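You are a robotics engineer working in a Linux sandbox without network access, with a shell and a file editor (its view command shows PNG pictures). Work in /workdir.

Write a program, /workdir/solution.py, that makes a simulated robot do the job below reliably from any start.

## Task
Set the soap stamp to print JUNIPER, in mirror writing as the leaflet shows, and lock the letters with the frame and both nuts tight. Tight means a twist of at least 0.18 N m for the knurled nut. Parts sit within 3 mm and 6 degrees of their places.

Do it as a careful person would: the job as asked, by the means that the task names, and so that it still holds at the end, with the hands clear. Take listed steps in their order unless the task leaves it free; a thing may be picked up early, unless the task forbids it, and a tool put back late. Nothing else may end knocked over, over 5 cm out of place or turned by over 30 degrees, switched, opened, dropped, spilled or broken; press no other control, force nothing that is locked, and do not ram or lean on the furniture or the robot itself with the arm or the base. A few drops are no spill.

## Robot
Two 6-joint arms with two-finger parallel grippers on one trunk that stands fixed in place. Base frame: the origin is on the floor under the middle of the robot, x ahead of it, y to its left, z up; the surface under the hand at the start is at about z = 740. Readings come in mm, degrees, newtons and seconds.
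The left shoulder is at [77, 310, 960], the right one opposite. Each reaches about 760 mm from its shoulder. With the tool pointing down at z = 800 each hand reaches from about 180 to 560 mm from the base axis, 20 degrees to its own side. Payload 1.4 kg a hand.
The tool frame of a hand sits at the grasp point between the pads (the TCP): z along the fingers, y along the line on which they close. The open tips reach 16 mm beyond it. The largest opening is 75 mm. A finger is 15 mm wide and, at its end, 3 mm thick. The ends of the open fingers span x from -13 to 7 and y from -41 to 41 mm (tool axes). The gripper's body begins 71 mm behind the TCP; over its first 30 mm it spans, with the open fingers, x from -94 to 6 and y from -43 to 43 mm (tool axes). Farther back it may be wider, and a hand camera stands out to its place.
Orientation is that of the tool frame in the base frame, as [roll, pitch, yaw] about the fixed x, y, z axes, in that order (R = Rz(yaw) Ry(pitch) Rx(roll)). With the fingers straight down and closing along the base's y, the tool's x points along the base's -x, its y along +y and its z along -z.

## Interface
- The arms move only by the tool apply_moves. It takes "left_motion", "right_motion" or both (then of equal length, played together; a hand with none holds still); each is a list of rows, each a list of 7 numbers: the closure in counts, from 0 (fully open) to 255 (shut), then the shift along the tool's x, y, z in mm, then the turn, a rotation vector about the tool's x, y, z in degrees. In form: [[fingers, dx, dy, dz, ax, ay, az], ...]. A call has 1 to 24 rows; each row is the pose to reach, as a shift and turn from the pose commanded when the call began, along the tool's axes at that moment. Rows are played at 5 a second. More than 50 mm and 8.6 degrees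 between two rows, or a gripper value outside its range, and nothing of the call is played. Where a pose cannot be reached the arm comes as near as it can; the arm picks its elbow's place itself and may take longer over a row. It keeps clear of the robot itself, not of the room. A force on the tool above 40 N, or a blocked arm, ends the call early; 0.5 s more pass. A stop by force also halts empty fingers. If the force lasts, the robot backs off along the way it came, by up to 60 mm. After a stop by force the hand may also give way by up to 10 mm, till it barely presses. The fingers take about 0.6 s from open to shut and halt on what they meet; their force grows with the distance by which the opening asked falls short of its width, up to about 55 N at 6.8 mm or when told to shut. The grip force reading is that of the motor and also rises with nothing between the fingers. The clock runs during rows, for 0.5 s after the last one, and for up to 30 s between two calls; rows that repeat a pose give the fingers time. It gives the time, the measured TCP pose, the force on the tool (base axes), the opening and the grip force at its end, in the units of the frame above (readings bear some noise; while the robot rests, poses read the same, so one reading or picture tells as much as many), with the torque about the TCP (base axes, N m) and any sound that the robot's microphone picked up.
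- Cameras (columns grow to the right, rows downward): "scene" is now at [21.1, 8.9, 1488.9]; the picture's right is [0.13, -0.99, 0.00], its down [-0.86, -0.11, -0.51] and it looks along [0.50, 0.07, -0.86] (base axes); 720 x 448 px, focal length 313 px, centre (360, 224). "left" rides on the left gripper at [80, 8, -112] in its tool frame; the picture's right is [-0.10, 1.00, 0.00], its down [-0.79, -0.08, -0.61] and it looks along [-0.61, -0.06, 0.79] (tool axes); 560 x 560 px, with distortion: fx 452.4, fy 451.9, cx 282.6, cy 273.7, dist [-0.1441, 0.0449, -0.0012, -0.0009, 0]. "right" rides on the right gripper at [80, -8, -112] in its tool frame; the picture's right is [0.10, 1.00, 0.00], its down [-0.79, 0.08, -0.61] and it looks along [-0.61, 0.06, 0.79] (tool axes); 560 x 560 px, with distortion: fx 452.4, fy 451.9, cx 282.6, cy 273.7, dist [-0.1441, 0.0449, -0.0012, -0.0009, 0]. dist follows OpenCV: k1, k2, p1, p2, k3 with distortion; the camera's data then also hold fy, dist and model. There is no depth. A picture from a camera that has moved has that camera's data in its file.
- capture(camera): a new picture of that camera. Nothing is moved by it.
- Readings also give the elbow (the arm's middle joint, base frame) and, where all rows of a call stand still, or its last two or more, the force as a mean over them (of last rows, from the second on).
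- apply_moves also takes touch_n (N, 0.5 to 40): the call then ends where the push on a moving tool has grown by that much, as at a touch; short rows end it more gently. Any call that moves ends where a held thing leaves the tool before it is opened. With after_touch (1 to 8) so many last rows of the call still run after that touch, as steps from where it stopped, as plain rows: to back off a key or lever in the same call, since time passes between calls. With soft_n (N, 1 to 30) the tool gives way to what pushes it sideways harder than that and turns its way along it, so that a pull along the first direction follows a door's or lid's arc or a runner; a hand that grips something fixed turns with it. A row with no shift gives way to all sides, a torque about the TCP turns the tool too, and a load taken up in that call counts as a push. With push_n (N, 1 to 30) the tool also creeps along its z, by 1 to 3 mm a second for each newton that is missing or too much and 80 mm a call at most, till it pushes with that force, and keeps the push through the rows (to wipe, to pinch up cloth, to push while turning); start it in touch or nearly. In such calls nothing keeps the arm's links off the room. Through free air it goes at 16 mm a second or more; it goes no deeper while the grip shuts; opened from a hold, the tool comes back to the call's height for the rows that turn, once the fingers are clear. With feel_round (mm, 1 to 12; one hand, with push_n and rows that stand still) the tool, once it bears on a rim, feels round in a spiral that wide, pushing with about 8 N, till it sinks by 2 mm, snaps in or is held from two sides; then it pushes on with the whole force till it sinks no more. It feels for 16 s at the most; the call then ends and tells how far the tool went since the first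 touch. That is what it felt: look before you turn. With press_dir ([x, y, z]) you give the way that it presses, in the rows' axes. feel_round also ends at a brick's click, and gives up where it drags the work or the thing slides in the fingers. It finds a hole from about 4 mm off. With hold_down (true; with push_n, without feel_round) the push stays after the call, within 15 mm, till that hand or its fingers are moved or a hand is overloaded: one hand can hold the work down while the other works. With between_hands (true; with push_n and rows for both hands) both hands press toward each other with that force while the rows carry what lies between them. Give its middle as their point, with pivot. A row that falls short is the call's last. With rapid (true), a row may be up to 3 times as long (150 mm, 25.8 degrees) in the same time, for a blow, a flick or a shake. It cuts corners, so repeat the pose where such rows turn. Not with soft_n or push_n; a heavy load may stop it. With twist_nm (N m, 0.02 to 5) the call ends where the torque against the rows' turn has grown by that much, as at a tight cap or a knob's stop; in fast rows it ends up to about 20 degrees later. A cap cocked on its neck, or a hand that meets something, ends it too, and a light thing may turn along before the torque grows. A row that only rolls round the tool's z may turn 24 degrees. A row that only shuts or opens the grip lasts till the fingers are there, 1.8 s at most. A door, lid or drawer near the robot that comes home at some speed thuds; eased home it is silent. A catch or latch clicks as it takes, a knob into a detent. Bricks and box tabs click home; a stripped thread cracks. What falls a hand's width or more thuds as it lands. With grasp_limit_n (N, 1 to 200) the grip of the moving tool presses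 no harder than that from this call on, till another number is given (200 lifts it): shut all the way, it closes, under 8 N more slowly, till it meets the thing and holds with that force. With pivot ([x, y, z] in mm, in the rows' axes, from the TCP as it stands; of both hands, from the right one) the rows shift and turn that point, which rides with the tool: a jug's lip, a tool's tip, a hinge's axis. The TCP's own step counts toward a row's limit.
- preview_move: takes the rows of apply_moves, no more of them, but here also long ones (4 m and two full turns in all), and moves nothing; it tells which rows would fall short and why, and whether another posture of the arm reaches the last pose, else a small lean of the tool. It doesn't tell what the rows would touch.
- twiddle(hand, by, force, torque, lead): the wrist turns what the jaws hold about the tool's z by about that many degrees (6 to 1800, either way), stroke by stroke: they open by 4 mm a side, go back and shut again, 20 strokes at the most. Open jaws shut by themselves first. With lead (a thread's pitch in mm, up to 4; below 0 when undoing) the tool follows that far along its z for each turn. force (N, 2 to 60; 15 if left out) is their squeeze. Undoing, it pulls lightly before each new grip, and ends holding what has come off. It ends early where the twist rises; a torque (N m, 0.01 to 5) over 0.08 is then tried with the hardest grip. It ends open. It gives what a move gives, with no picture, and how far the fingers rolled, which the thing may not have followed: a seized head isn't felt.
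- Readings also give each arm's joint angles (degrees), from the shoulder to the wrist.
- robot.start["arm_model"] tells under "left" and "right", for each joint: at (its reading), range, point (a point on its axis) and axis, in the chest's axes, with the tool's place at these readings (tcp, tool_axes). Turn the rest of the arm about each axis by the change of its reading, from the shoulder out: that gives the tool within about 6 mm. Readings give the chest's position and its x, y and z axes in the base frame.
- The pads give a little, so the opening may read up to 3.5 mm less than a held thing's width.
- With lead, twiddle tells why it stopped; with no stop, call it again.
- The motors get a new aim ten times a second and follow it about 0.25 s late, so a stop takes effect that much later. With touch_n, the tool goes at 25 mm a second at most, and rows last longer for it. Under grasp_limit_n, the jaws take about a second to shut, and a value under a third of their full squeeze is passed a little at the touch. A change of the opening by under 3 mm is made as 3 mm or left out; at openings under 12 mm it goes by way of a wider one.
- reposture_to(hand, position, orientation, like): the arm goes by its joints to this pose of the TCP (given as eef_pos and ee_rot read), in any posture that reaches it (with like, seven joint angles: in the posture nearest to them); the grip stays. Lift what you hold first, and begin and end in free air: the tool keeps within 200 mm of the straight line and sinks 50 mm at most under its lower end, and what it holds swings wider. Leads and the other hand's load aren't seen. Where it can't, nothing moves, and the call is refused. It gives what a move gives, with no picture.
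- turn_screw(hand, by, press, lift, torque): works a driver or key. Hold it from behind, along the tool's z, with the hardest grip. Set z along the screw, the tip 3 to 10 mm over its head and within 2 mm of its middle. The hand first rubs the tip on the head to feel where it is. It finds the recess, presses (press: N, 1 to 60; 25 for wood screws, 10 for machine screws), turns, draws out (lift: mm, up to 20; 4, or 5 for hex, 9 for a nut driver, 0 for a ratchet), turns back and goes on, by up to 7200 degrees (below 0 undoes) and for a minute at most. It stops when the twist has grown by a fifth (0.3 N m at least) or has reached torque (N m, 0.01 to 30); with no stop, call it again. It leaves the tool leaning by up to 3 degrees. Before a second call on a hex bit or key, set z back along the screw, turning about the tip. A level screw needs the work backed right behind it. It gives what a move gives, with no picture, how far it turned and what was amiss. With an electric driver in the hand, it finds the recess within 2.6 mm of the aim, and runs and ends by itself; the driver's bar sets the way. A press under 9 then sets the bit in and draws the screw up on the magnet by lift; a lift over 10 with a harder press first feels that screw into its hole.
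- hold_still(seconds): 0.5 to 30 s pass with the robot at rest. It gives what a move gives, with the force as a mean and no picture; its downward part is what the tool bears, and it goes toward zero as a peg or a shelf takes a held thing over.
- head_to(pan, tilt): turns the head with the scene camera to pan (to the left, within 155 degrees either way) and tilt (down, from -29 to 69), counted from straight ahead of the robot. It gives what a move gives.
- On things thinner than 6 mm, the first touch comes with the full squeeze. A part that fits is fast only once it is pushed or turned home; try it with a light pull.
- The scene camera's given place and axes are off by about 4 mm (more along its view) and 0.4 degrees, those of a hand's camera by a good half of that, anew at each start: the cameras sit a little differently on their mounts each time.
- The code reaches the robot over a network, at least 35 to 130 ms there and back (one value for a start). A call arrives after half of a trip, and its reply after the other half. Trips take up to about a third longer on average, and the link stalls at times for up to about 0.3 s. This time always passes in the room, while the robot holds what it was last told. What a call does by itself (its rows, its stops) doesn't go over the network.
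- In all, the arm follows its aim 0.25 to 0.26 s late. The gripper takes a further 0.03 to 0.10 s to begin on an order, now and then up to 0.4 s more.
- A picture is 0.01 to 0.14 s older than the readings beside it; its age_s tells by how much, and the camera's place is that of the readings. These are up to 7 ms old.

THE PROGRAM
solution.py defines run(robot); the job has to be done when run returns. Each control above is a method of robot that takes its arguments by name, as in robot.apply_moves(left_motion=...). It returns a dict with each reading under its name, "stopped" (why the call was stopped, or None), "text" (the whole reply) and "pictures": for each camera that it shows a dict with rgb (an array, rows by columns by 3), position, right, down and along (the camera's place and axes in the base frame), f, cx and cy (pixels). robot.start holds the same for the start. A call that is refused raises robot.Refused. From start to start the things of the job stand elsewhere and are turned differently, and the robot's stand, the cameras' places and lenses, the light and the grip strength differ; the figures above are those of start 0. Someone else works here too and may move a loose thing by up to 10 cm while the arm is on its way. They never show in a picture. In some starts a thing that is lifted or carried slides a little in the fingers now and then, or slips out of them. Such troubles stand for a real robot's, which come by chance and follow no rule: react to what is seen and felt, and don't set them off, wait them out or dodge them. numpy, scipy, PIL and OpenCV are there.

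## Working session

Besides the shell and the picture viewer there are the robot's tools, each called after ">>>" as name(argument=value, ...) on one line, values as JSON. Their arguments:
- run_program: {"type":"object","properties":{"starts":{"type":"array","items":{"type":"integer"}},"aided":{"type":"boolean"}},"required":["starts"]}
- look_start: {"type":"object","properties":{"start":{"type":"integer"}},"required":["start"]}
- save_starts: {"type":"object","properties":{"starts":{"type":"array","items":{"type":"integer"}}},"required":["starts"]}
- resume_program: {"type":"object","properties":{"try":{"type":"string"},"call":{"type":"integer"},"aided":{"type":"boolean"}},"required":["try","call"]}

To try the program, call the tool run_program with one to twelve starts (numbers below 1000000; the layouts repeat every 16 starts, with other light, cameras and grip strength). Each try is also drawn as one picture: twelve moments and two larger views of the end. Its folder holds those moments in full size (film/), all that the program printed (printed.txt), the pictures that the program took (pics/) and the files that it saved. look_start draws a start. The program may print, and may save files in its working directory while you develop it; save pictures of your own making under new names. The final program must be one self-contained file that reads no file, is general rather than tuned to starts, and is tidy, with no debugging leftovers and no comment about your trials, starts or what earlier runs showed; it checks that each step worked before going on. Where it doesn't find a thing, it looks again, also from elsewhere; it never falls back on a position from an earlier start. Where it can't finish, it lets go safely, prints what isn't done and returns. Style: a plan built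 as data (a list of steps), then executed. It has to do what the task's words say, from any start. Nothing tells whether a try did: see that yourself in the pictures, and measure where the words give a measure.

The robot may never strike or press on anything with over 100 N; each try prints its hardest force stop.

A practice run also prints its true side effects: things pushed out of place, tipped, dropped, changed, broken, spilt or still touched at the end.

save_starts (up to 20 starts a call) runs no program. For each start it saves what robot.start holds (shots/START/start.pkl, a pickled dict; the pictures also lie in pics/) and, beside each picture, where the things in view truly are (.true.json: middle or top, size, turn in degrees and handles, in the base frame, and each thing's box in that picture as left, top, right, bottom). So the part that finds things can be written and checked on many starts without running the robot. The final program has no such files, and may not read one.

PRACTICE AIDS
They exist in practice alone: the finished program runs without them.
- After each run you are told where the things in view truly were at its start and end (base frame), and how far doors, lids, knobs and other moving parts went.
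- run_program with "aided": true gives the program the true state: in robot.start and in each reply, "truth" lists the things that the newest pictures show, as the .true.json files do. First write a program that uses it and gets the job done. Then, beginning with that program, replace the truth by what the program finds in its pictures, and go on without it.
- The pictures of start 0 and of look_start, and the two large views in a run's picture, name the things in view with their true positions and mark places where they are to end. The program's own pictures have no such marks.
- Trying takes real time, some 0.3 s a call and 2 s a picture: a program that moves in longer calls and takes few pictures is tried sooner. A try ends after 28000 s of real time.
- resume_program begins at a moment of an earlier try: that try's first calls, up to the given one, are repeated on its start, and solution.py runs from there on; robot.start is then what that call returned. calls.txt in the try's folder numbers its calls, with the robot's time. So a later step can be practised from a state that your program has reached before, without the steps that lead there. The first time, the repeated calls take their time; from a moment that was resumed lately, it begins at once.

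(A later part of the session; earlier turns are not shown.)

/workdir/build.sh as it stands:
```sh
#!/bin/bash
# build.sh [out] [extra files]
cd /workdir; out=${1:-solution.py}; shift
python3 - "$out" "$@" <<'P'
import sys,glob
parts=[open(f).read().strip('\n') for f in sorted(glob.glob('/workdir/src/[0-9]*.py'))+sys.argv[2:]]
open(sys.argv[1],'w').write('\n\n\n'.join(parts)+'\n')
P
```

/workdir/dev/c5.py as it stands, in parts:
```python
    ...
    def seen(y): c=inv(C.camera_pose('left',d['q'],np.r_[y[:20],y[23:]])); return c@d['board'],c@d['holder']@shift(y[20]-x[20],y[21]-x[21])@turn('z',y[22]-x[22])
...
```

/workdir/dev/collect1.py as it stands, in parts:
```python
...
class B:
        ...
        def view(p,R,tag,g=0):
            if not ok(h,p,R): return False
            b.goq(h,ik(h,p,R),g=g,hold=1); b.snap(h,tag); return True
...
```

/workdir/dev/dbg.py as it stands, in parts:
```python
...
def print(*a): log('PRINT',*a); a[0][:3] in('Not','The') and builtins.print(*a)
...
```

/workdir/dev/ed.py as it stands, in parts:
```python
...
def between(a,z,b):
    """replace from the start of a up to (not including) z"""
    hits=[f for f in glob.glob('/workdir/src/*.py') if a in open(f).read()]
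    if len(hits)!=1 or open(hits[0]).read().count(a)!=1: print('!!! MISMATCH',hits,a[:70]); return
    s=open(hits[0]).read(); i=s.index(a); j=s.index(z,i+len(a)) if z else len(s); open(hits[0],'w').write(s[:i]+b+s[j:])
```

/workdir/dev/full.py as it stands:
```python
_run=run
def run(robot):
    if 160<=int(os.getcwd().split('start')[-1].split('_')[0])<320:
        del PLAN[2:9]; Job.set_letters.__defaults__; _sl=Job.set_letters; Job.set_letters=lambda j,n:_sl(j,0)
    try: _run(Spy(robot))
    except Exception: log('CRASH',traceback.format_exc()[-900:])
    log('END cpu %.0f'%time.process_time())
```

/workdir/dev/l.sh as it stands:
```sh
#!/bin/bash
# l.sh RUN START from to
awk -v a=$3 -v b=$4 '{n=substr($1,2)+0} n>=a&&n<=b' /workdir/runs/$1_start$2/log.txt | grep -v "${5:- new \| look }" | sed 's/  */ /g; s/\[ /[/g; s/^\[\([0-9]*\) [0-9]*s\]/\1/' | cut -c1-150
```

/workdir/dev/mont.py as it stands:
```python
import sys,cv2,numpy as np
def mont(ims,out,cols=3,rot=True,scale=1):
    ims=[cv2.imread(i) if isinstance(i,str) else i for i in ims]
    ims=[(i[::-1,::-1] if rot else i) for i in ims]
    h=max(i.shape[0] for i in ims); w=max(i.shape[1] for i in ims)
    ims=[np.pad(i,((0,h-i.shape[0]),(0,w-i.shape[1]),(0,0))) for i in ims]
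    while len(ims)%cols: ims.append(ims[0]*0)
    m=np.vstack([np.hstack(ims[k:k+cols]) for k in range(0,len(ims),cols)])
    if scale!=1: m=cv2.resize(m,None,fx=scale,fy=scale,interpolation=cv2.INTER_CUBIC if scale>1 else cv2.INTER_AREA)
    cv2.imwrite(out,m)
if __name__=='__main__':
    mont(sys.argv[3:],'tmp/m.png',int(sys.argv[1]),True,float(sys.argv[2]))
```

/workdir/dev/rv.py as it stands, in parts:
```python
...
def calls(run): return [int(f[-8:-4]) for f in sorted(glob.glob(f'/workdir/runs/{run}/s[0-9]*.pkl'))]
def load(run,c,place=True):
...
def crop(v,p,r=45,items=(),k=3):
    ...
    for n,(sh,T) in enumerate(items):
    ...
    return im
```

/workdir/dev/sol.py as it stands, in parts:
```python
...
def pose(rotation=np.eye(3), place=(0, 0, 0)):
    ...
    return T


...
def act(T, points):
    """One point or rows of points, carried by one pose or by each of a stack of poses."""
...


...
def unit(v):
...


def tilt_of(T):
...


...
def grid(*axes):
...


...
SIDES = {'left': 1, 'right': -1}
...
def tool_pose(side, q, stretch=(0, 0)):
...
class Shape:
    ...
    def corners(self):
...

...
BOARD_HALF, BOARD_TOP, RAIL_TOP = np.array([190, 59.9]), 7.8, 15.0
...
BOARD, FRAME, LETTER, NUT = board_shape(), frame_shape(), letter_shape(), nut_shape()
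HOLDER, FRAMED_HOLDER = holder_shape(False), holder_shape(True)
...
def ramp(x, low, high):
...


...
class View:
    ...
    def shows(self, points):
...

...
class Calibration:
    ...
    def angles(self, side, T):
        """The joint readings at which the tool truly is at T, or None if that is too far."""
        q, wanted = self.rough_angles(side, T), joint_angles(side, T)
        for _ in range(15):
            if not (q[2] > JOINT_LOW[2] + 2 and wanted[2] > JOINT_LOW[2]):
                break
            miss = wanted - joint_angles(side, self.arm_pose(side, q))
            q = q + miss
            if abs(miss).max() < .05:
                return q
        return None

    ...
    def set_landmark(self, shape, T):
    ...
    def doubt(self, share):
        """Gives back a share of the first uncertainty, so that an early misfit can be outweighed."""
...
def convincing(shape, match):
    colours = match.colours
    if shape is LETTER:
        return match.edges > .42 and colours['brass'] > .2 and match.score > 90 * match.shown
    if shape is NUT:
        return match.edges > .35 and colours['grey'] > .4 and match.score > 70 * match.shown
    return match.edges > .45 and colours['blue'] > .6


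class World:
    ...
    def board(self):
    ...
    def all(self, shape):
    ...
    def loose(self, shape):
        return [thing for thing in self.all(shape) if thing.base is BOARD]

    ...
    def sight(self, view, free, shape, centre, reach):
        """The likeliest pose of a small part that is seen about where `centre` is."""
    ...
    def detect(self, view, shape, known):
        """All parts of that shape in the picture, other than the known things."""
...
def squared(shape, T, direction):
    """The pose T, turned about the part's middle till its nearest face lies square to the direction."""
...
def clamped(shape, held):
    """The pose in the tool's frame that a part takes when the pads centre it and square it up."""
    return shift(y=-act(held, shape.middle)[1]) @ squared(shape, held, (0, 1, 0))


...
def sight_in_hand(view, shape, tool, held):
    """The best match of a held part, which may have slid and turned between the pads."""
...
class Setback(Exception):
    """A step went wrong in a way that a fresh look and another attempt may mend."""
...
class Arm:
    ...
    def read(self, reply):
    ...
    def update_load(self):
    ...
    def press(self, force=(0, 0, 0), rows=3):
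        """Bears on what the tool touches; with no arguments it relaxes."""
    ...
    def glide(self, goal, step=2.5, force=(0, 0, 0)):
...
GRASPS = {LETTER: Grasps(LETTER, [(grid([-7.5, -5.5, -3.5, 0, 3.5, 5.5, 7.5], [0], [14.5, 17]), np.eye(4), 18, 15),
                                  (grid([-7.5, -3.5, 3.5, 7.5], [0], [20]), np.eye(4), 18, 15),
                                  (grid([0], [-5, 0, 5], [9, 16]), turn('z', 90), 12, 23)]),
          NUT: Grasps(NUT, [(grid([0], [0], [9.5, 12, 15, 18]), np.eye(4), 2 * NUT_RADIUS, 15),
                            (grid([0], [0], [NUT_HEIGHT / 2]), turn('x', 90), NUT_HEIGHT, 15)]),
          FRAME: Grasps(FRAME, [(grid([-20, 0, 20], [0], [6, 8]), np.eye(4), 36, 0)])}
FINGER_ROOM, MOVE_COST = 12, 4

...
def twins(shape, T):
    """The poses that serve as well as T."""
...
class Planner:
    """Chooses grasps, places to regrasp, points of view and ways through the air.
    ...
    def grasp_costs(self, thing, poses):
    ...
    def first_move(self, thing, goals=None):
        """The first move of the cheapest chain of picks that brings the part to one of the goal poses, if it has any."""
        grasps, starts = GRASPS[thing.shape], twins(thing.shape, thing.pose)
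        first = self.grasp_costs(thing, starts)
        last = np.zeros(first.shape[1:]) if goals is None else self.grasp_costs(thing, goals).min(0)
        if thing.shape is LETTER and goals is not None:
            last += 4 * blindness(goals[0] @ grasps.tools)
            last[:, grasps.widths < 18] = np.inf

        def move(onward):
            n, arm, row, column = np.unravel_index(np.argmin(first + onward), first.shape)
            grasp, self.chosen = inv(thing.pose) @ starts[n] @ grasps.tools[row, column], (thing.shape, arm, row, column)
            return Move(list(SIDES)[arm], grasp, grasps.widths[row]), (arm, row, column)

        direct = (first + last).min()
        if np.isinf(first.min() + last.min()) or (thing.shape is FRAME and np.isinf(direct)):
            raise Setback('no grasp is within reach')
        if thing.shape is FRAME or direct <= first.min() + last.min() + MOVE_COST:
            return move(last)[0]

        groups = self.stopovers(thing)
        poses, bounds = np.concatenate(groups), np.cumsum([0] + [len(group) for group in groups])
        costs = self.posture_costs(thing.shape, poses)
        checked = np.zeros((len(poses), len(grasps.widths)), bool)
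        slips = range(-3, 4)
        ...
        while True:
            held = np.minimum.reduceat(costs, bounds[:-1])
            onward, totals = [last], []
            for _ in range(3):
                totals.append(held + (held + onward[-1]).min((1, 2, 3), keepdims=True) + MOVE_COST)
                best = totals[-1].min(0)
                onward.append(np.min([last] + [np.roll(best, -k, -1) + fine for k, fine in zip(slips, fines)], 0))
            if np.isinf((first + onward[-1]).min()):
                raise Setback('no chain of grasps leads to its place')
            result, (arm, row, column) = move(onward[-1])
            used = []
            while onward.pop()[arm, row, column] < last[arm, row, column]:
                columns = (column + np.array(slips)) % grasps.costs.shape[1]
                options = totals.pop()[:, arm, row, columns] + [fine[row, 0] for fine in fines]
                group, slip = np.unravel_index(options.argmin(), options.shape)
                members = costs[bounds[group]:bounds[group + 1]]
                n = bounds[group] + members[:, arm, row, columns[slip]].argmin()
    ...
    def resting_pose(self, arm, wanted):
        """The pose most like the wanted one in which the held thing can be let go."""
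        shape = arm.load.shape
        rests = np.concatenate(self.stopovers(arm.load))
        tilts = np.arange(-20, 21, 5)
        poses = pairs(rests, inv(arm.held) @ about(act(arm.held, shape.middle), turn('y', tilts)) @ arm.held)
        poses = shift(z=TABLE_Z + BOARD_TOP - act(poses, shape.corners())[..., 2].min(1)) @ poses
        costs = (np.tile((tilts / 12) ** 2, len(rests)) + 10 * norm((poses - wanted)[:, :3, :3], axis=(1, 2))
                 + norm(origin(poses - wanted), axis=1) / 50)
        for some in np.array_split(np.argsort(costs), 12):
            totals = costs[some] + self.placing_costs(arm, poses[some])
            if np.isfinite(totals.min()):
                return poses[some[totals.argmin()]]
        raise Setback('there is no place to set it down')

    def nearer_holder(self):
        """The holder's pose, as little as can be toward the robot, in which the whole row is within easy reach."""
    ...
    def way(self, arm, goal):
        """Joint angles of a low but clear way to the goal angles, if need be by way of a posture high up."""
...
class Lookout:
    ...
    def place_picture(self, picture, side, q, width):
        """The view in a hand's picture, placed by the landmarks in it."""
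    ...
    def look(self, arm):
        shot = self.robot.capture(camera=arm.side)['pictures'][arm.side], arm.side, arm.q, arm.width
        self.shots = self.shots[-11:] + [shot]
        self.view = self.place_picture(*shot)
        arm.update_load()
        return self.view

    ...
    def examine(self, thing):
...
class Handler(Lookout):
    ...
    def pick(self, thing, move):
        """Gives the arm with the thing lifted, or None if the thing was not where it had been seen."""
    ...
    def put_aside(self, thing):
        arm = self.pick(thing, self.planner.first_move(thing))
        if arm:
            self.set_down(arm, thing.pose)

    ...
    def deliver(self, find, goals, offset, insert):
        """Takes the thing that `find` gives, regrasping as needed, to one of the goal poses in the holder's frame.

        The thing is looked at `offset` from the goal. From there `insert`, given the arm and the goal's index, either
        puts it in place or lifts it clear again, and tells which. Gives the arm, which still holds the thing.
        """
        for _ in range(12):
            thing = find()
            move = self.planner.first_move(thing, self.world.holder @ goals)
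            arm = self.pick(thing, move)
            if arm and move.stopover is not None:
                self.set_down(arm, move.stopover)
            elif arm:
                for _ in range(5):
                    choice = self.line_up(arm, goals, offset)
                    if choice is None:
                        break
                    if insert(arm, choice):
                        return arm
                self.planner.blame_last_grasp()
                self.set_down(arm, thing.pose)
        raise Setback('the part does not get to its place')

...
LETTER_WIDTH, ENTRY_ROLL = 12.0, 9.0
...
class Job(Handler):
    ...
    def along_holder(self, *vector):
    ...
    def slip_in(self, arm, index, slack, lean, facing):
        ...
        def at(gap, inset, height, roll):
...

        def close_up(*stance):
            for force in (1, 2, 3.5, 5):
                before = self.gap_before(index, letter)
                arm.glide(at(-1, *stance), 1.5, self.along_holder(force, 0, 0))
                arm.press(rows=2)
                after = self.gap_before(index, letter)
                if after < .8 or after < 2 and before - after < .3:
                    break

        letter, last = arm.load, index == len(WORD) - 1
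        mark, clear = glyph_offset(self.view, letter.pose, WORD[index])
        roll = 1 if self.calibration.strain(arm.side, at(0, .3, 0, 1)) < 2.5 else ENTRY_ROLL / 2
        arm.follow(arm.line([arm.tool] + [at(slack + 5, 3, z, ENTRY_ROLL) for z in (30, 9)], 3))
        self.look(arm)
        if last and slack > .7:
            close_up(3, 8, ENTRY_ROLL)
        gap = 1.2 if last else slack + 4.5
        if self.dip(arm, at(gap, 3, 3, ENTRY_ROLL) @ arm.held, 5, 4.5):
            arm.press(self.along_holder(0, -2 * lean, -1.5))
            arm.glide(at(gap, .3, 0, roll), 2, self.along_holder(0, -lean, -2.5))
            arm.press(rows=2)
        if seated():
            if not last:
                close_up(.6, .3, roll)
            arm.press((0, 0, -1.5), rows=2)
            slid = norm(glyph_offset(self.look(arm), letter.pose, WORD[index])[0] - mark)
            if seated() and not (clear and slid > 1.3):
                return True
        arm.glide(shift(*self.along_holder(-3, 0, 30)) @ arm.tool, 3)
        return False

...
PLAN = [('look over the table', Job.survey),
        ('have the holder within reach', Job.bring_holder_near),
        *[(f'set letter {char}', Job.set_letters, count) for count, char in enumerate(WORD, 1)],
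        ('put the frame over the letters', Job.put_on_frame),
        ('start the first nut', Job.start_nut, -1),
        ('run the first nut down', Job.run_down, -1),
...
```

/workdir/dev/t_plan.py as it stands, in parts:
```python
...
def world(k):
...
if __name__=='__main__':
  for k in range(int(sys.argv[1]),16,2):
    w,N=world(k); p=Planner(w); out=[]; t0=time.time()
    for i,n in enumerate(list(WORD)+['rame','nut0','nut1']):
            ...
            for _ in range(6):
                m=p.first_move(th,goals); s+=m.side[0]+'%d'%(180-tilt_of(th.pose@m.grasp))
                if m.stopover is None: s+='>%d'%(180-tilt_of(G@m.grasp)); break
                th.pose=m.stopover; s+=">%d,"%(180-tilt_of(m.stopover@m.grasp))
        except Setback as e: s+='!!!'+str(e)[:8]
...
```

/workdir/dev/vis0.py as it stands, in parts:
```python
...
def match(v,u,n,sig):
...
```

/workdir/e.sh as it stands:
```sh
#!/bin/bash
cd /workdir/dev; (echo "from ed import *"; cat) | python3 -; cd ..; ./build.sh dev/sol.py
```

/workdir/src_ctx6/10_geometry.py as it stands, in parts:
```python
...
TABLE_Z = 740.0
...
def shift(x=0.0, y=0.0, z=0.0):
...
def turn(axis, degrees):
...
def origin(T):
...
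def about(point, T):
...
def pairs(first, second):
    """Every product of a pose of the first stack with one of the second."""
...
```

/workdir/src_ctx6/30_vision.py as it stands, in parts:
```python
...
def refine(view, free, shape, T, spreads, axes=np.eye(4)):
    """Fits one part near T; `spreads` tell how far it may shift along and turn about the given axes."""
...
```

```bash
cd /workdir/dev && cat > t1.py <<'E'
from rv import *
np.set_printoptions(precision=1); ims=[]
for c in (485,489,494,498,502,514):
  w,v,d=load('023_start9',c); t=d['load'] or w.loose(NUT)[0]
  m=refine(v,v.free,NUT,t.pose,[3,3,.3,.3,.3,5]); n=w.sight(v,v.free,NUT,t.centre,10) if c!=494 else sight_in_hand(v,NUT,d['tool'],d['held'])
  print(c,*['%.0f %.2f %.2f %s'%(x.score,x.edges,x.shown,{k:round(float(a),2) for k,a in x.colours.items()}) for x in(m,n)])
  ims.append(crop(v,t.centre,50,[(NUT,m.pose),(NUT,n.pose)],3))
mont(ims,'/workdir/tmp/m.png',6,False,.8)
E
python3 t1.py; sed -n 1,94p ../src/30_vision.py
```

```text
485 48 0.31 1.00 {'ink': 0.08, 'grey': 0.97, 'ribs': -0.51} 100 0.56 1.00 {'ink': 0.18, 'grey': 0.83, 'ribs': -1.53}
489 111 0.61 1.00 {'ink': 0.0, 'grey': 0.79, 'ribs': 0.13} 112 0.62 1.00 {'ink': 0.0, 'grey': 0.8, 'ribs': 0.13}
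494 84 0.50 0.64 {'ink': 0.0, 'grey': 0.88, 'ribs': 0.09} 65 0.20 0.80 {'ink': 0.11, 'grey': 0.96, 'ribs': 0.09}
498 114 0.61 1.00 {'ink': 0.0, 'grey': 0.73, 'ribs': 0.09} 113 0.73 1.00 {'ink': 0.0, 'grey': 0.74, 'ribs': 0.08}
502 15 0.69 1.00 {'ink': 0.03, 'grey': 0.06, 'ribs': -0.1} 17 0.18 1.00 {'ink': 0.0, 'grey': 0.44, 'ribs': 0.02}
514 20 0.71 1.00 {'ink': 0.11, 'grey': 0.06, 'ribs': -0.19} 16 0.19 1.00 {'ink': 0.0, 'grey': 0.46, 'ribs': 0.11}
# ------------------------------------------------------------------------------------------------------ vision

def ramp(x, low, high):
    return np.clip((x - low) / (high - low), 0, 1)


def blur(image, sigma):
    return cv2.GaussianBlur(image, (0, 0), sigma)


def sample(image, pixels):
    flat = pixels.reshape(-1, pixels.shape[-2] if pixels.ndim > 2 else 1, 2).astype(np.float32)
    values = cv2.remap(image, flat, None, cv2.INTER_LINEAR) if flat.size else np.zeros(0)
    return values.reshape(pixels.shape[:-1] + image.shape[2:])


class View:
    """An undistorted picture with its edge and colour maps. `free` is zero where the robot or the border is."""

    def __init__(self, picture):
        height, width = picture['rgb'].shape[:2]
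        pad = 20
        self.focal, self.centre = picture['f'], np.array([picture['cx'], picture['cy']]) + pad
        lens = np.array([[self.focal, 0, picture['cx']], [0, picture.get('fy', self.focal), picture['cy']], [0, 0, 1]])
        ideal = np.array([[self.focal, 0, self.centre[0]], [0, self.focal, self.centre[1]], [0, 0, 1]])
        u, v = cv2.initUndistortRectifyMap(lens, np.array(picture.get('dist', np.zeros(5))), None, ideal,
                                           (width + 2 * pad, height + 2 * pad), cv2.CV_32FC1)
        self.rgb = cv2.remap(picture['rgb'], u, v, cv2.INTER_CUBIC, borderMode=cv2.BORDER_REPLICATE)
        self.free = ((u > 2) & (u < width - 3) & (v > 2) & (v < height - 3)).astype(np.uint8)
        axes = Rotation.from_matrix(np.transpose([picture['right'], picture['down'], picture['along']]))
        self.pose = pose(axes.as_matrix(), picture['position'])

        rgb = blur(self.rgb.astype(np.float32), .7)
        some = rgb[:440:3, ::3].reshape(-1, 3)
        pale = np.vstack([some[(some.min(1) > .6 * some.max(1)) & (some.max(1) < 250)], (128, 128, 128)])
        white = np.median(pale[pale[:, 1] >= np.median(pale[:, 1])], 0)
        r, g, b = cv2.split(rgb * (white[1] / white).astype(np.float32))
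        warm = ramp((r - b) / (r + 20), .2, .35)
        hue = ((g - b) / np.maximum(r - b, 1))[warm == 1]
        wood_hue = min(.58, np.percentile(np.r_[hue[hue > .35], .53], 30) + .02)
        yellow = g - wood_hue * r - (1 - wood_hue) * b
        brass, red = ramp(yellow / (abs(r - b) + 40), .025, .075), ramp(np.minimum(-yellow, r - b) / (r + 20), .04, .08)
        around = cv2.morphologyEx(r, cv2.MORPH_CLOSE, np.ones((15, 15), np.uint8))
        self.colours = {'brass': brass * ramp((r - b) / (r + 20), .1, .22), 'red': red, 'wood': warm, 'bare': 1 - warm,
                        'blue': ramp((b - np.maximum(r, g)) / (b + 20), .07, .15),
                        'grey': 1 - ramp(abs(r - b) / (np.maximum(r, b) + 20), .15, .3),
                        'ink': ramp((around - r) / (around + 10), .15, .5)}
        light = (r + 2 * g + b) / 4
        self.colours.update(plain=1 - self.colours['ink'], warmth=(r - b) / (r + 20))
        channels, level = cv2.merge([light, 2.2 * yellow, .4 * (r - b)]), blur(light, 5)[..., None] + 40
        self.gx = cv2.Sobel(channels, -1, 1, 0, scale=1 / 8) / level
        self.gy = cv2.Sobel(channels, -1, 0, 1, scale=1 / 8) / level
        xx, yy, xy = (np.einsum('ijk,ijk->ij', p, q) for p, q in [(self.gx,) * 2, (self.gy,) * 2, (self.gx, self.gy)])
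        self.grain = [(xx - yy) / (xx + yy + .04 ** 2), 2 * xy / (xx + yy + .04 ** 2)]

    def pixels(self, points):
        """Pixels of points given in the camera's frame."""
        return points[..., :2] / np.maximum(points[..., 2:], 20) * self.focal + self.centre

    def project(self, points):
        return self.pixels(act(inv(self.pose), points))

    def on_level(self, pixel, z):
        ray = self.pose[:3, :3] @ np.r_[(pixel - self.centre) / self.focal, 1]
        return origin(self.pose) + ray * (z - self.pose[2, 3]) / min(ray[2], -1e-3)

    def shows(self, points):
        return sample(self.free, self.project(points)) > 0

    def covered(self, free, points, grow=2):
        """The mask `free` without the hull of the points."""
        hull = cv2.convexHull(self.project(points).clip(-2000, 3000).round().astype(np.int32))
        free = cv2.fillConvexPoly(free.copy(), hull, 0)
        return cv2.polylines(free, [hull], True, 0, 2 * grow)

    def pieces(self, points, extents):
        """Pixel, unit normal and apparent length in mm of edge pieces given in the camera's frame."""
        pixels = self.pixels(points)
        along = (self.pixels(points + .01 * extents) - pixels) * 100
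        return pixels, unit(along)[:, ::-1] * (-1, 1), norm(along, axis=1) * points[:, 2] / self.focal

    def edge_offsets(self, free, pixels, normals, width, patches=()):
        """For each model point: how far along its normal the picture's edge lies, and how sure that is.

        A patch is a map and the camera-frame corners of a convex body within which the map is high. Where there are
        patches, only their borders count from afar, as they cannot be taken for other edges.
        """
        steps = np.arange(-round(max(3, 2.5 * width)), round(max(3, 2.5 * width)) + 1.)
        lines = pixels[:, None] + steps[:, None] * normals[:, None]
        band = [lines + aside * normals[:, None, ::-1] * (1, -1) for aside in (-2, 0, 2)]
        slope = sum(sample(self.gx, at) * normals[:, None, :1] + sample(self.gy, at) * normals[:, None, 1:] for at in band)
        strength = sharp = norm(slope, axis=2) / 3 * (not patches or width < 2)
        for image, corners in patches:
            sides = ConvexHull(self.pixels(corners), qhull_options='QJ').equations
```

View /workdir/tmp/m.png

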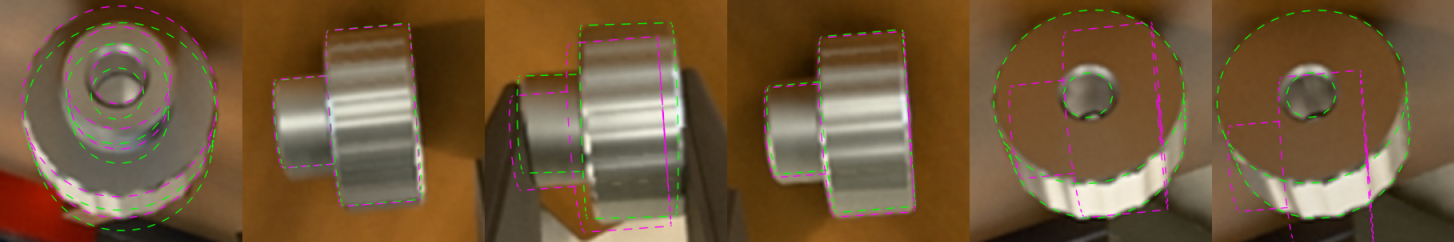

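```bash
cd /workdir/dev && cat > t_nut.py <<'E'
from rv import *
np.set_printoptions(precision=0)
runs=[r.split('/')[-1] for r in sorted(glob.glob('/workdir/runs/023_*'))]+['022_start4','022_start6']
tp=fp=n=bad=0; out=[]
for run in runs[int(sys.argv[1])::2]:
  for c in calls(run):
    if not(c<=20 or run=='023_start9' and c>471 or run=='023_start12' and 126<c<180): continue
    w,v,d=load(run,c)
    if d['load']: continue
    if c<=20: T=[t for t in pickle.load(open('../tmp/lay.pkl','rb'))[int(run.split('start')[1])%16].values()]
    else: T=d['truth']
    b=[t for t in T if 'board' in t['name']]
    if not b: continue
    g=np.r_[w.board[:2,3]-b[0]['centre'][:2],0]
    N=[(t['centre']+g,t['tilt']) for t in T if 'nut' in t['name'] and t['centre'][2]<770]
    F=[m for m in w.detect(v,NUT,[t for t in w.things if t.shape is not NUT or t.base is HOLDER]) if m.shown>.8]
    n+=sum(v.shows(p+grid([-14,14],[-14,14],[0])).all() for p,_ in N)
    for m in F:
        p=act(m.pose,NUT.middle); k=[t for q,t in N if norm(q-p)<9]
        if k and abs(k[0]-tilt_of(m.pose))<25: tp+=1
        else: out.append('%s:%d %s t%.0f%s s%.0f e%.2f'%(run[9:],c,act(inv(w.board),p),tilt_of(m.pose),k,m.score,m.edges)); bad+=bool(k); fp+=not k
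print('visible',n,'found',tp,'wrong tilt',bad,'false',fp,*out,sep=' | ')
E
cat both.sh; ./both.sh t_nut.py; cd ..; ./e.sh <<'E'
rep("""        if paint == 'ribs':
            votes""","""        if paint == 'grey':  # bright steel looks grey only where it does not mirror the table
            normals, rays = np.einsum('nij,nj->ni', seen[which, :3, :3], unit(spots[index, 3:])), unit(points)
            mirrored = rays - 2 * normals * (rays * normals).sum(1, keepdims=True)
            weights = weights * ramp(mirrored @ view.pose[2, :3], -.2, .1).clip(.2)
        if paint == 'ribs':
            votes""")
E
cd dev;  ./both.sh t_nut.py; python3 t1.py
```

```text
#!/bin/bash
cd /workdir; ./build.sh dev/sol.py; cd dev; f=$1; shift
python3 $f 0 "$@" > ../tmp/a.txt 2>&1 & python3 $f 1 "$@" >../tmp/b.txt 2>&1; wait; cat ../tmp/a.txt ../tmp/b.txt
visible | 34 | found | 36 | wrong tilt | 1 | false | 1 | 3:17 [-238.   23.   12.] t153[180] s109 e0.42 | 4:20 [-301.   24.   13.] t90[] s70 e0.37
visible | 54 | found | 50 | wrong tilt | 0 | false | 2 | 9:528 [-317.   21.   13.] t90[] s85 e0.44 | 9:536 [-162.   16.   13.] t90[] s88 e0.39
visible | 34 | found | 36 | wrong tilt | 1 | false | 1 | 3:17 [-238.   23.   12.] t153[180] s107 e0.42 | 4:20 [-301.   24.   13.] t90[] s74 e0.37
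visible | 54 | found | 51 | wrong tilt | 0 | false | 2 | 9:528 [-318.   21.   13.] t90[] s83 e0.44 | 9:536 [-162.   16.   13.] t90[] s95 e0.39
485 24 0.31 1.00 {'ink': 0.08, 'grey': 0.93, 'ribs': -0.51} 89 0.56 1.00 {'ink': 0.18, 'grey': 0.85, 'ribs': -1.53}
489 112 0.61 1.00 {'ink': 0.0, 'grey': 0.93, 'ribs': 0.13} 101 0.70 1.00 {'ink': 0.0, 'grey': 0.93, 'ribs': 0.09}
494 84 0.50 0.64 {'ink': 0.0, 'grey': 0.97, 'ribs': 0.09} 63 0.19 0.80 {'ink': 0.08, 'grey': 0.96, 'ribs': 0.09}
498 116 0.61 1.00 {'ink': 0.0, 'grey': 0.9, 'ribs': 0.09} 99 0.56 1.00 {'ink': 0.0, 'grey': 0.93, 'ribs': 0.09}
502 70 0.69 1.00 {'ink': 0.03, 'grey': 0.2, 'ribs': -0.1} 73 0.71 1.00 {'ink': 0.03, 'grey': 0.2, 'ribs': -0.12}
514 75 0.71 1.00 {'ink': 0.11, 'grey': 0.21, 'ribs': -0.19} 77 0.72 1.00 {'ink': 0.11, 'grey': 0.21, 'ribs': -0.19}
```

```bash
cd /workdir && F=" look \|glyph\|^\S* \S*       \|PRINT"; dev/l.sh 023 7 25 96 "$F" | cut -c1-140; dev/l.sh 023 7 202 332 "$F" | cut -c1-140
```

```text
25 pick E [480.5 110.3 745.9] tilt 90 left blind 0.0 [-5.5 -0. 14.5] 18 lean 0 [427. 107.7 753.8 -46.7 80.9 46.7]
32 apply_moves stopped in row 6 (left hand): the held thing left the tool; the commanded pose is now the measured one {'stopped in row 6 (le
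32 SETBACK the left arm stopped: stopped in row 6 (left hand): the held thing left the tool; the commanded pose is now the measured one
42 new A [478.8 104.4 746. ] tilt 90 score 208
46 pick J [478. 104.1 746. ] tilt 90 left blind 0.0 [-5.5 -0. 14.5] 18 lean 15 [427. 107. 753.8 -46.7 80.9 46.7]
53 picked 16.6
55 in hand 0.90 [-139.7 -94.6 48.3 -112.9 29.4 108.9] slip [0.3 0.5 1.7] true:j d[-7. 4.9 0.8] z787 yaw-123.0 tilt91
59 set down [433.9 116.9 754.4] tilt 90 True true:j d[-7.1 4.9 0.4] z754 yaw-125.0 tilt90
59 pick J [433.9 116.9 754.4] tilt 90 left blind 0.0 [-3.5 0. 17. ] 18 lean 37 [363.2 -119.7 747.8 -0. -0. -120. ]
66 picked 16.8
69 in hand 0.75 [84.9 -154. 45. 2.8 9.9 -29. ] slip [0.3 0. 0.2] true:j d[-6.2 3.7 0.3] z797 yaw-120.0 tilt10
73 set down [364.9 -119.5 760.5] tilt 0 True true:j d[-7.1 2.5 0.5] z760 yaw-120.0 tilt0
73 pick J [364.9 -119.5 760.5] tilt 0 right blind 0.0 [-0. -0. 17.] 18 lean 7 direct
81 picked 17.0
83 in hand 0.88 [38.5 -27.8 50.3 4.5 -2.2 -0.4] slip [-1. -0.6 2.1] true:j d[-5.4 6.2 -1.2] z804 yaw-92.0 tilt4
96 SET J [37.6] [[526.0, -41.0, 760.0]] j[37 0 26]/0 cpu 71
96 pick U [476. -194.3 754.8] tilt 19 right blind 0.1 [-5.5 -0. 17. ] 18 lean 24 direct
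202 SET I [1.] [[526.0, -41.0, 760.0]] j[37 0 26]/0 u[25 -1 26]/0 n[13 -1 26]/0 i[1 -1 26]/0 cpu 96
202 pick R [346.3 199.1 745.9] tilt 90 left blind 0.0 [5.5 0. 17. ] 18 lean 7 [439.5 170. 753.8 46.7 -80.9 46.7]
210 picked 16.8
212 in hand 0.96 [-204.9 -83.1 50. 111.8 -29.2 110.5] slip [-0.4 -0.1 -0.8] true:p d[-8.3 4.1 -0.1] z790 yaw90.0 tilt89
216 set down [434.4 158.7 754.4] tilt 90 True true:p d[-7.6 4.7 0.4] z754 yaw-120.0 tilt90
216 pick P [434.4 158.7 754.4] tilt 90 left blind 1.1 [3.5 0. 17. ] 18 lean 38 [362.2 35.3 747.8 -0. -0. -150. ]
223 picked 16.6
226 in hand 0.86 [-65. -164.1 42.7 -8.6 -14.9 -58.9] slip [0. -0.2 -0.9] true:p d[-6.8 3.3 1.6] z793 yaw-151.0 tilt16
230 set down [359.2 34.2 760.5] tilt 0 True true:p d[-6.8 4.2 0.5] z760 yaw-150.0 tilt0
230 pick P [359.2 34.2 760.5] tilt 0 right blind 0.0 [-5.5 0. 17. ] 18 lean 15 direct
239 picked 16.6
241 in hand 0.78 [-9.9 -25.3 50.1 4.5 -2.5 -0.1] slip [-0.5 0.1 2.3] true:p d[-5.5 6. -0.4] z803 yaw-91.0 tilt5
258 in hand 0.77 [-9.8 -27.6 45.7 4. -0.2 -0. ] slip [0.1 -0.2 -0.1] true:p d[-5.7 6.3 0.2] z798 yaw-91.0 tilt4
267 in hand 0.73 [-9.4 -29.8 43.9 3.4 -0.5 -0.2] slip [-0.1 0.2 0.2] true:p d[-5.8 6. -0.6] z797 yaw-91.0 tilt4
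284 in hand 0.83 [-10.5 -27.6 48.9 3.9 -0.2 -0.1] slip [-0. 0. 0.3] true:p d[-5.7 5.9 0.4] z801 yaw-91.0 tilt5
302 SET P [-11.8] [[525.0, -41.0, 760.0]] j[37 1 26]/0 u[25 0 26]/0 n[13 0 26]/0 i[1 0 26]/0 p[-11 1 26]/0 cpu 116
302 pick E [385. -1.3 760.5] tilt 0 left blind 0.0 [-7.5 0. 17. ] 18 lean 15 direct
311 apply_moves stopped in row 5 (left hand): the held thing left the tool; the commanded pose is now the measured one {'stopped in row 5 (l
311 SETBACK the left arm stopped: stopped in row 5 (left hand): the held thing left the tool; the commanded pose is now the measured one
320 new E [380.7 0.6 760.4] tilt 0 score 167
322 pick E [381.1 1.3 760.4] tilt 0 left blind 0.0 [-7.5 0. 17. ] 18 lean 15 direct
330 picked 16.8
332 in hand 0.78 [-23.5 -25.9 51.2 4.6 0.4 0. ] slip [0.1 -0.1 0.5] true:e d[-6. 4. -0.3] z804 yaw-91.0 tilt5
```

```bash
cd /workdir && dev/l.sh 023 7 241 302 | cut -c1-62 | paste - - | expand -t 64; for s in 0 2 5 9 12 3 13; do echo -n "$s: "; grep "SET \|FRAMED" runs/023_start$s/log.txt | sed 's/^\[\([0-9]*\).*/\1/' | tr '\n' ' '; echo; done
```

```text
241 in hand 0.78 [-9.9 -25.3 50.1 4.5 -2.5 -0.1] slip [-0.5 0.  241 glyph P [0.8 -0. ] True 1.40/0.88
242 [-15.6 3.5 28. 9. 0.1 -0.1]                                 244 [-16.8 3.4 17.4 9.3 0.1 0.1]
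245 [-16.2 -0.2 16.3 8.4 -0.1 0.2]                              246 [-15.7 -1.5 12.9 0.8 -0.1 0.1]
247 [-16.8 0.2 16.6 1. -0. 0.1]                                 248 [-11.2 0.8 14.3 1.2 0.3 0.2]
249 [-11.7 1.6 15.8 1.3 0.4 0.2]                                250 [-10.6 1.4 15.9 1.3 0.1 -0.1]
251 [-11.3 1.3 15. 1.2 0.3 -0.1]                                252 [-8.9 0.8 14.9 1.2 -0.1 -0.1]
253 [-11.3 2.6 18.5 1.4 0.4 -0.1]                               254 [-11.5 1.9 18.7 1.2 0.5 -0. ]
255 glyph P [0.8 -0. ] True 1.51/0.86                           256 [-13.7 -1.6 43.8 0.7 0.3 0.1]
258 in hand 0.77 [-9.8 -27.6 45.7 4. -0.2 -0. ] slip [0.1 -0.2  258 glyph P [0.8 -0. ] True 1.26/0.93
259 [-16.4 2.4 27.4 9.1 0.1 0.1]                                261 [-15.8 3.6 18. 9.3 0.2 -0. ]
262 [-14.8 -0. 17.2 8.4 0. 0.1]                                 263 [-14.7 -2. 13. 0.4 -0.4 0.3]
264 [-15.7 -0.3 17.9 0.7 -0.3 0.3]                              265 [-13.8 -6.9 43.2 0.5 -0.6 0.2]
267 in hand 0.73 [-9.4 -29.8 43.9 3.4 -0.5 -0.2] slip [-0.1 0.  267 glyph P [0.8 -0. ] True 1.24/0.95
268 [-15.7 2.3 27.4 8.9 0.1 -0. ]                               270 [-16.2 3.1 18.4 9.3 0.3 0.1]
271 [-15.7 -0.1 16.5 8.6 0.1 0.2]                               272 [-15.1 -1.4 13.1 0.7 -0.3 0.1]
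273 [-15.9 -0.2 14.2 0.9 -0.2 0.1]                              274 [-11. 0.6 13.9 0.8 -0.2 0.2]
275 [-11.6 0.9 14.9 1. 0. 0.2]                                  276 [-10.5 1.5 17.1 1.1 -0. -0.2]
277 [-11.3 1.2 16.6 1. 0.2 -0.1]                                278 [-9. 1.1 18.1 1.2 -0.1 -0.2]
279 [-11.4 2.2 19.6 1.4 0.5 -0.1]                               280 [-11.4 1.9 18. 1.4 0.6 -0.2]
281 glyph P [0.8 -0. ] True 1.46/0.89                           282 [-15. 0.3 47. 1.2 0.7 -0.3]
284 in hand 0.83 [-10.5 -27.6 48.9 3.9 -0.2 -0.1] slip [-0. 0.  284 glyph P [0.8 -0. ] True 1.37/0.89
285 [-16.4 2.3 28. 9.1 0.1 0.2]                                 287 [-15.2 1.6 16.8 9. 0.1 0. ]
288 [-15.1 -0.3 16.3 8.6 0.1 0. ]                               289 [-14.9 -2.1 12.9 0.6 -0.4 0.2]
290 [-15.9 -0.3 16.8 0.9 -0.3 0.2]                              291 [-11.2 0.6 14.1 1.2 -0. 0.2]
292 [-11.7 0.5 13.8 1.2 0.1 0.1]                                293 [-10.4 0.2 14.3 1.2 0.1 0.1]
294 [-11.7 1.6 14.3 1.4 0.3 0. ]                                295 [-11.6 1.2 14. 1.3 0.2 0. ]
296 glyph P [0.8 -0. ] True 0.80/0.55                           297 [-12.1 0.2 14.2 1.3 0.3 0.1]
299 glyph I [2.8 -0.4] True 1.80/0.40                           299 glyph P [2.8 0.8] False 0.57/0.82
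302 glyph P [1.6 0.4] True 1.74/1.00                            302 SET P [-11.8] [[525.0, -41.0, 760.0]] j[37 1 26]/0 u[25 0 
302 pick E [385. -1.3 760.5] tilt 0 left blind 0.0 [-7.5 0. 17  
0: 46 71 121 159 194 233 255 
2: 46 84 106 141 163 189 214 
5: 43 65 104 156 193 247 269 
9: 131 169 207 246 268 293 332 
12: 44 81 103 125 
3: 45 69 91 113 135 
13: 93 229 336 495 576 613 633 
```

```bash
cd /workdir/dev && cat > t3.py <<'E'
from rv import *
np.set_printoptions(precision=2)
for r in sorted(glob.glob('/workdir/runs/023*')):
  for side in SIDES:
    X=[]
    for f in sorted(glob.glob(r+'/s[0-9]*.pkl'))[8:]:
        d=pickle.load(open(f,'rb'))
        if d['shot'][1]!=side: continue
        m,sl,wd,cl,aim,ld,held=d['arms'][side]
        if aim is not None and tool_pose(side,m)[2,3]>790: X.append((aim-m,sl))
    if len(X)<25: continue
    L,Sl=np.array(X).transpose(1,0,2)
    up=np.array([np.median(L[Sl[:,j]>.9,j]) for j in range(6)]); dn=np.array([np.median(L[Sl[:,j]<-.9,j]) for j in range(6)])
    print(r[-7:],side[0],len(X),'lag',(up-dn)/2,'bias',((up+dn)/2)[1:4],'sd',np.array([np.std(L[Sl[:,j]<-.9,j]) for j in range(1,4)]))
E
python3 t3.py | sed 's/  */ /g'
```

```text
_start0 l 66 lag [0.19 0.95 0.41 0.51 0.42 0.34] bias [-0.05 -0.28 0.09] sd [0.62 0.58 0.48]
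start12 l 41 lag [0.17 0.76 0.47 0.69 0.5 0.35] bias [-0.16 -0.02 0.02] sd [0.28 0.33 0.22]
start13 l 161 lag [0.16 0.98 0.47 0.62 0.43 0.31] bias [-0.15 -0.15 0.02] sd [0.23 0.65 0.36]
_start2 l 70 lag [0.21 0.96 0.44 0.5 0.41 0.33] bias [-0.21 -0.17 0.1 ] sd [0.26 0.51 0.45]
_start5 l 69 lag [0.2 0.9 0.57 0.49 0.35 0.23] bias [-0.19 -0.17 0.02] sd [0.49 0.42 0.25]
_start7 l 66 lag [0.2 0.94 0.49 0.55 0.43 0.33] bias [-0.13 -0.18 0.07] sd [0.33 0.67 0.58]
_start7 r 54 lag [0.17 0.98 0.46 0.47 0.5 0.26] bias [-0.23 -0. -0.2 ] sd [0.4 0.5 0.28]
_start9 l 64 lag [0.17 1.02 0.42 0.43 0.35 0.27] bias [-0.23 -0.13 0.02] sd [0.34 0.73 0.41]
```

```bash
cd /workdir && cat > dev/slips.py <<'E'
import re,sys,glob
for r in sorted(glob.glob('/workdir/runs/'+sys.argv[1]+'*')):
    seq=None; out=[]
    for l in open(r+'/log.txt'):
        b=l.split('] ',1)[-1]
        if 'in hand' in b:
            if seq: out.append(' '.join(seq)+'!')
            seq=None
        if 'glyph' in b and seq is None and 'in hand' in prev: seq=[b.split()[1]]
        m=re.match(r'\s{5,}\[(.*)\]',b)
        if m and seq is not None: seq.append('%.0f'%float(m.group(1).split()[2]))
        if b.startswith('SET ') and seq: out.append(' '.join(seq[:1]+seq[2:-1])); seq=None
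        prev=b
    print(r.split('start')[1],'|'.join(out))
E
python3 dev/slips.py 023 | grep -v "^13\|^7"
```

```text
0 J 18 17 14 15 16 16 15|U 18 18 14 14 16 15 15|N 17 17 14 14 17 16 14|I 27 18 17 14 15 17 17 18 44!|I 18 16 14 14 17 18 16|P 17 17 14 14 17 17 16|E 16 17 14 15 17 16 15|R 25 25 17 17 14 14 14
12 J 17 16 14 14 14 14 14|U 18 16 14 14 14 15 15|N 17 16 14 14 14 14 14|I 17 17 13 14 14 14 14
2 J 18 16 14 16 17 19 16|U 18 17 13 14 16 16 14|N 17 17 14 15 16 16 14|I 18 17 14 14 16 16 15|P 17 17 14 14 15 16 15|E 16 16 14 14 15 15 14|R 24 19 23 22 17 17 14 14 14
3 J 16 16 14 14 16 15 16|U 18 17 14 14 16 16 15|N 18 16 14 15 15 15 15|I 17 16 13 14 16 14 14|P 18 17 13 15 14 17 14
5 J 17 16 14 14 14 14 14|U 18 16 14 14 14 14 14|N 17 17 14 14 14 14 14|I 17 16 15 15 15 15 15|P 17 17 14 15 15 15 14|E 17 17 14 14 14 14 14|R 24 24 17 16 14 14 14
9 J 18 17 15 16 18 19 16|U 18 16 14 15 20 19 15|N 17 16 14 14 16 16 15|I 18 17 14 16 16 17 15|P 17 16 14 16 19 20 16|E 18 17 14 15 18 18 14|R 27 28 17 16 13 15 15
```

```bash
cd /workdir && ./e.sh <<'E'
rep("""        def close_up(*stance):""","""        def close_up(weight, *stance):""")
rep("""                arm.glide(at(-1, *stance), 1.5, self.along_holder(force, 0, 0))
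                arm.press(rows=2)""","""                arm.glide(at(-1, *stance), 1.5, self.along_holder(force, 0, -weight))
                arm.press((0, 0, -weight), rows=2)""")
rep("close_up(3, 8, ENTRY_ROLL)","close_up(0, 3, 8, ENTRY_ROLL)")
rep("""-2.5))
            arm.press(rows=2)""","""-2.5))
            arm.press((0, 0, -1.2), rows=2)""")
rep("""                close_up(.6, .3, roll)
            arm.press((0, 0, -1.5), rows=2)""","""                close_up(1.2, .6, .3, roll)
            arm.press((0, 0, -2.2), rows=2)""")
# nut
rep("""        return match.edges > .35 and colours['grey'] > .4 and match.score > 70 * match.shown""",
"""        return (match.edges > .35 and colours['grey'] > .4 and match.score > 70 * match.shown
                or match.edges > .58 and match.score > 40 * match.shown)""")
rep("""    return shift(y=-act(held, shape.middle)[1]) @ squared(shape, held, (0, 1, 0))""",
"""    held = squared(shape, held, (0, 1, 0))
    across = act(held, shape.corners())[:, 1]
    return shift(y=-(across.min() + across.max()) / 2) @ held""")
# planning
rep("""        \"\"\"The first move of the cheapest chain of picks that brings the part to one of the goal poses, if it has any.\"\"\"
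        grasps, starts = GRASPS[thing.shape], twins(thing.shape, thing.pose)
        first = self.grasp_costs(thing, starts)
""","""        \"\"\"The first move of the cheapest chain of picks that brings the part to one of the goal poses, if it has any.

        Where there is little room, the part is gripped askew; the pads square it up. Gives None if there is no way.
        \"\"\"
        grasps, starts = GRASPS[thing.shape], twins(thing.shape, thing.pose)
        first = self.grasp_costs(thing, starts)
        if first.min() > 2 * ASKEW_COST and thing.shape is not FRAME:
            askew = pairs(about(thing.centre, ASKEW), starts[::2])
            starts, first = np.r_[starts, askew], np.r_[first, self.grasp_costs(thing, askew) + ASKEW_COST]
""")
rep("FINGER_ROOM, MOVE_COST = 12, 4","""ASKEW = np.concatenate([turn(axis, [-14, -7, 7, 14]) for axis in 'xyz'])
FINGER_ROOM, MOVE_COST, ASKEW_COST = 12, 4, 1.5""")
rep("            raise Setback('no grasp is within reach')","            return None")
rep("                raise Setback('no chain of grasps leads to its place')","                return None")
between("        tilts = np.arange(-20, 21, 5)","        for some in np.array_split","""        drops, tilts = grid([0, 4, 10], np.arange(-40, 41, 5)).T
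        poses = rests[:, None] @ inv(arm.held) @ about(act(arm.held, shape.middle), turn('y', tilts)) @ arm.held
        poses = shift(z=TABLE_Z + BOARD_TOP + drops - act(poses, shape.corners())[..., 2].min(2)) @ poses
        costs = (2 * drops + (tilts / 12) ** 2 + 10 * norm((poses - wanted)[..., :3, :3], axis=(2, 3))
                 + norm(origin(poses - wanted), axis=2) / 50).ravel()
        poses = poses.reshape(-1, 4, 4)
""")
rep("np.array_split(np.argsort(costs), 12)","np.array_split(np.argsort(costs), 40)")
rep("""        arm = self.pick(thing, self.planner.first_move(thing))
        if arm:""","""        move = self.planner.first_move(thing)
        arm = self.pick(thing, move) if move else self.examine(thing)
        if arm:""")
rep("""            arm = self.pick(thing, move)
            if arm and""","""            arm = self.pick(thing, move) if move else self.examine(thing)
            if arm and""")
rep("""        return [thing for thing in self.all(shape) if thing.base is BOARD]""",
"""        \"\"\"Those that are not yet in their places, the clearest first.\"\"\"
        return sorted((thing for thing in self.all(shape) if thing.base is BOARD), key=lambda thing: -thing.score)""")
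rep("""        shot = self.robot.capture(camera=arm.side)['pictures'][arm.side], arm.side, arm.q, arm.width
        self.shots = self.shots[-11:] + [shot]
        self.view = self.place_picture(*shot)
        arm.update_load()""","""        \"\"\"Takes a picture, and a second one with less trust in the arm's readings if no landmark fits the first.\"\"\"
        for second in (False, True):
            if second:
                arm.read(self.robot.hold_still(seconds=1))
                self.calibration.doubt(.05)
            shot = self.robot.capture(camera=arm.side)['pictures'][arm.side], arm.side, arm.q, arm.width
            self.view = self.place_picture(*shot)
            if max((match.edges for match in self.view.landmarks.values() if match.shown > .08), default=1) > .4:
                break
        self.shots = self.shots[-11:] + [shot]
        arm.update_load()""")
E
python3 - <<'E'
s=open('/workdir/dev/dbg.py').read()
s=s.replace("_run=run\n","PLAN[:]=[(t,getattr(Job,a.__name__),*r) for t,a,*r in PLAN]\n_run=run\n")
open('/workdir/dev/dbg.py','w').write(s) if '_run=run' in s else None
s=open('/workdir/dev/full.py').read()
if 'PLAN[:]' not in s: open('/workdir/dev/full.py','w').write("PLAN[:]=[(t,getattr(Job,a.__name__),*r) for t,a,*r in PLAN]\n"+s)
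s=open('/workdir/dev/t_plan.py').read()
s=s.replace("m=p.first_move(th,goals);","m=p.first_move(th,goals)\n                if m is None: raise Setback('none')\n               ")
open('/workdir/dev/t_plan.py','w').write(s)
E
sed -n 1,58p src/10_geometry.py | grep -n "def shift" -A12; sed -n 30,50p dev/t_plan.py; cat dev/full.py | head -3
```

```text
33:def shift(x=0.0, y=0.0, z=0.0):
34-    return pose(place=np.stack(np.broadcast_arrays(x, y, z), -1))
35-
36-
37-def turn(axis, degrees):
38-    i, j = {'x': (1, 2), 'y': (2, 0), 'z': (0, 1)}[axis]
39-    angle = np.radians(degrees)
40-    T = np.zeros(np.shape(angle) + (4, 4)) + np.eye(4)
41-    T[..., i, i] = T[..., j, j] = np.cos(angle)
42-    T[..., j, i] = np.sin(angle)
43-    T[..., i, j] = -T[..., j, i]
44-    return T
45-
                if m.stopover is None: s+='>%d'%(180-tilt_of(G@m.grasp)); break
                th.pose=m.stopover; s+=">%d,"%(180-tilt_of(m.stopover@m.grasp))
        except Setback as e: s+='!!!'+str(e)[:8]
        th.pose=G; out.append(s)
    print(k,' '.join(out),round(time.time()-t0))
PLAN[:]=[(t,getattr(Job,a.__name__),*r) for t,a,*r in PLAN]
_run=run
def run(robot):
```

```bash
cd /workdir && ./e.sh <<'E'
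rep("starts[::2])","starts[:12:2])")
E
cd dev; python3 - <<'E'
s=open('t_plan.py').read()
s=s.replace("  for k in range(int(sys.argv[1]),16,2):\n    w,N=world(k); p=Planner(w); out=[]; t0=time.time()","""  for k,e4 in [tuple(map(int,a.split(':'))) for a in sys.argv[2:]][int(sys.argv[1])::2]:
    w,N=world(k); p=Planner(w); out=[]; t0=time.time(); w.calibration.mean[[3,29]]=e4; w.calibration.mean[[1,27]]=.7; H=p.nearer_holder(); out.append('e%d pull%.0f'%(e4,(w.holder-H)[0,3])); w.calibration.set_landmark(HOLDER,H)""")
open('t_plan.py','w').write(s)
E
./both.sh t_plan.py 12:0 13:5 13:-5 3:7 3:-6 1:7 1:-6 9:6 7:8 4:-4 12:7 12:-6
```

```text
12 e0 pull0 J:l16>37,l0>0 U:r7>7,l0>0 N:l7>7 I:r7>7,l0>0 P:l7>7,l37>52,l0>0 E:l7>7,l0>0 R:l25>25,l41>60,l7>7 rame:l0>0 nut0:l0>0,l45>44 nut1:r0>0 25
13 e-5 pull36 J:l45>44,l14>14 U:l37>53,l7>7 N:l7>7,l45>44,l0>0 I:r22>22,l0>0 P:l14>14 E:l37>52,l0>0 R:l0>0 rame:!!!none nut0:l30>30 nut1:l30>30 9
3 e-6 pull36 J:l0>0 U:l7>7 N:l14>14 I:l14>14 P:l14>14 E:r19>19,l41>59,l14>14 R:l0>0 rame:!!!none nut0:l37>52,l45>44 nut1:l14>14 7
1 e-6 pull0 J:!!!none U:!!!none N:!!!none I:!!!none P:!!!none E:!!!none R:!!!none rame:!!!none nut0:l15>45 nut1:l30>30 2
7 e8 pull0 J:l45>44,r7>7 U:r23>7 N:l22>22 I:r7>7,r14>14 P:l7>7,l37>52,r14>14 E:l22>22 R:l30>30 rame:r14>14 nut0:r14>14 nut1:r30>30 10
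12 e7 pull0 J:l16>37,l0>0 U:r7>7,l0>0 N:l7>7 I:r7>7,l0>0 P:l7>7,l37>52,l0>0 E:l7>7,l0>0 R:l25>25,l41>60,l7>7 rame:l0>0 nut0:l0>0,l45>44 nut1:r0>0 24
13 e5 pull36 J:l45>44,l7>7 U:l37>52,l0>0 N:l14>14,l37>52,l0>0 I:r7>7,l0>0 P:l14>14 E:l45>44 R:l0>0 rame:l7>7 nut0:l22>22 nut1:l14>14 11
3 e7 pull0 J:l0>0 U:l0>0 N:l14>14 I:l0>0 P:l14>14 E:l41>59,l14>14 R:l0>0 rame:l22>22 nut0:l45>127,l45>44 nut1:l7>7 7
1 e7 pull0 J:l14>14,l29>29 U:r14>14,l14>14 N:l7>7,l45>44 I:l22>22,l22>22 P:l6>30,l14>14 E:l22>22 R:l45>44 rame:l37>37 nut0:l15>45 nut1:l29>29 6
9 e6 pull45 J:l22>22 U:r21>7,l29>29 N:l30>30 I:r14>14,l14>14 P:l14>14 E:l22>22 R:l37>52,l14>14 rame:!!!none nut0:r37>37 nut1:r37>52,l45>45 5
4 e-4 pull0 J:l0>0 U:r0>0,l45>44 N:l0>0 I:l37>52,l0>0 P:l0>0 E:l14>14 R:l0>0 rame:l0>0 nut0:l7>7 nut1:l0>0 6
12 e-6 pull0 J:l8>29,l0>0 U:r7>7,l0>0 N:l7>7 I:r7>7,l0>0 P:l7>7,l37>52,l7>7 E:l7>7,l7>7 R:l25>25,l33>67,l7>7 rame:l7>7 nut0:l0>0,l45>45 nut1:r0>0 22
```

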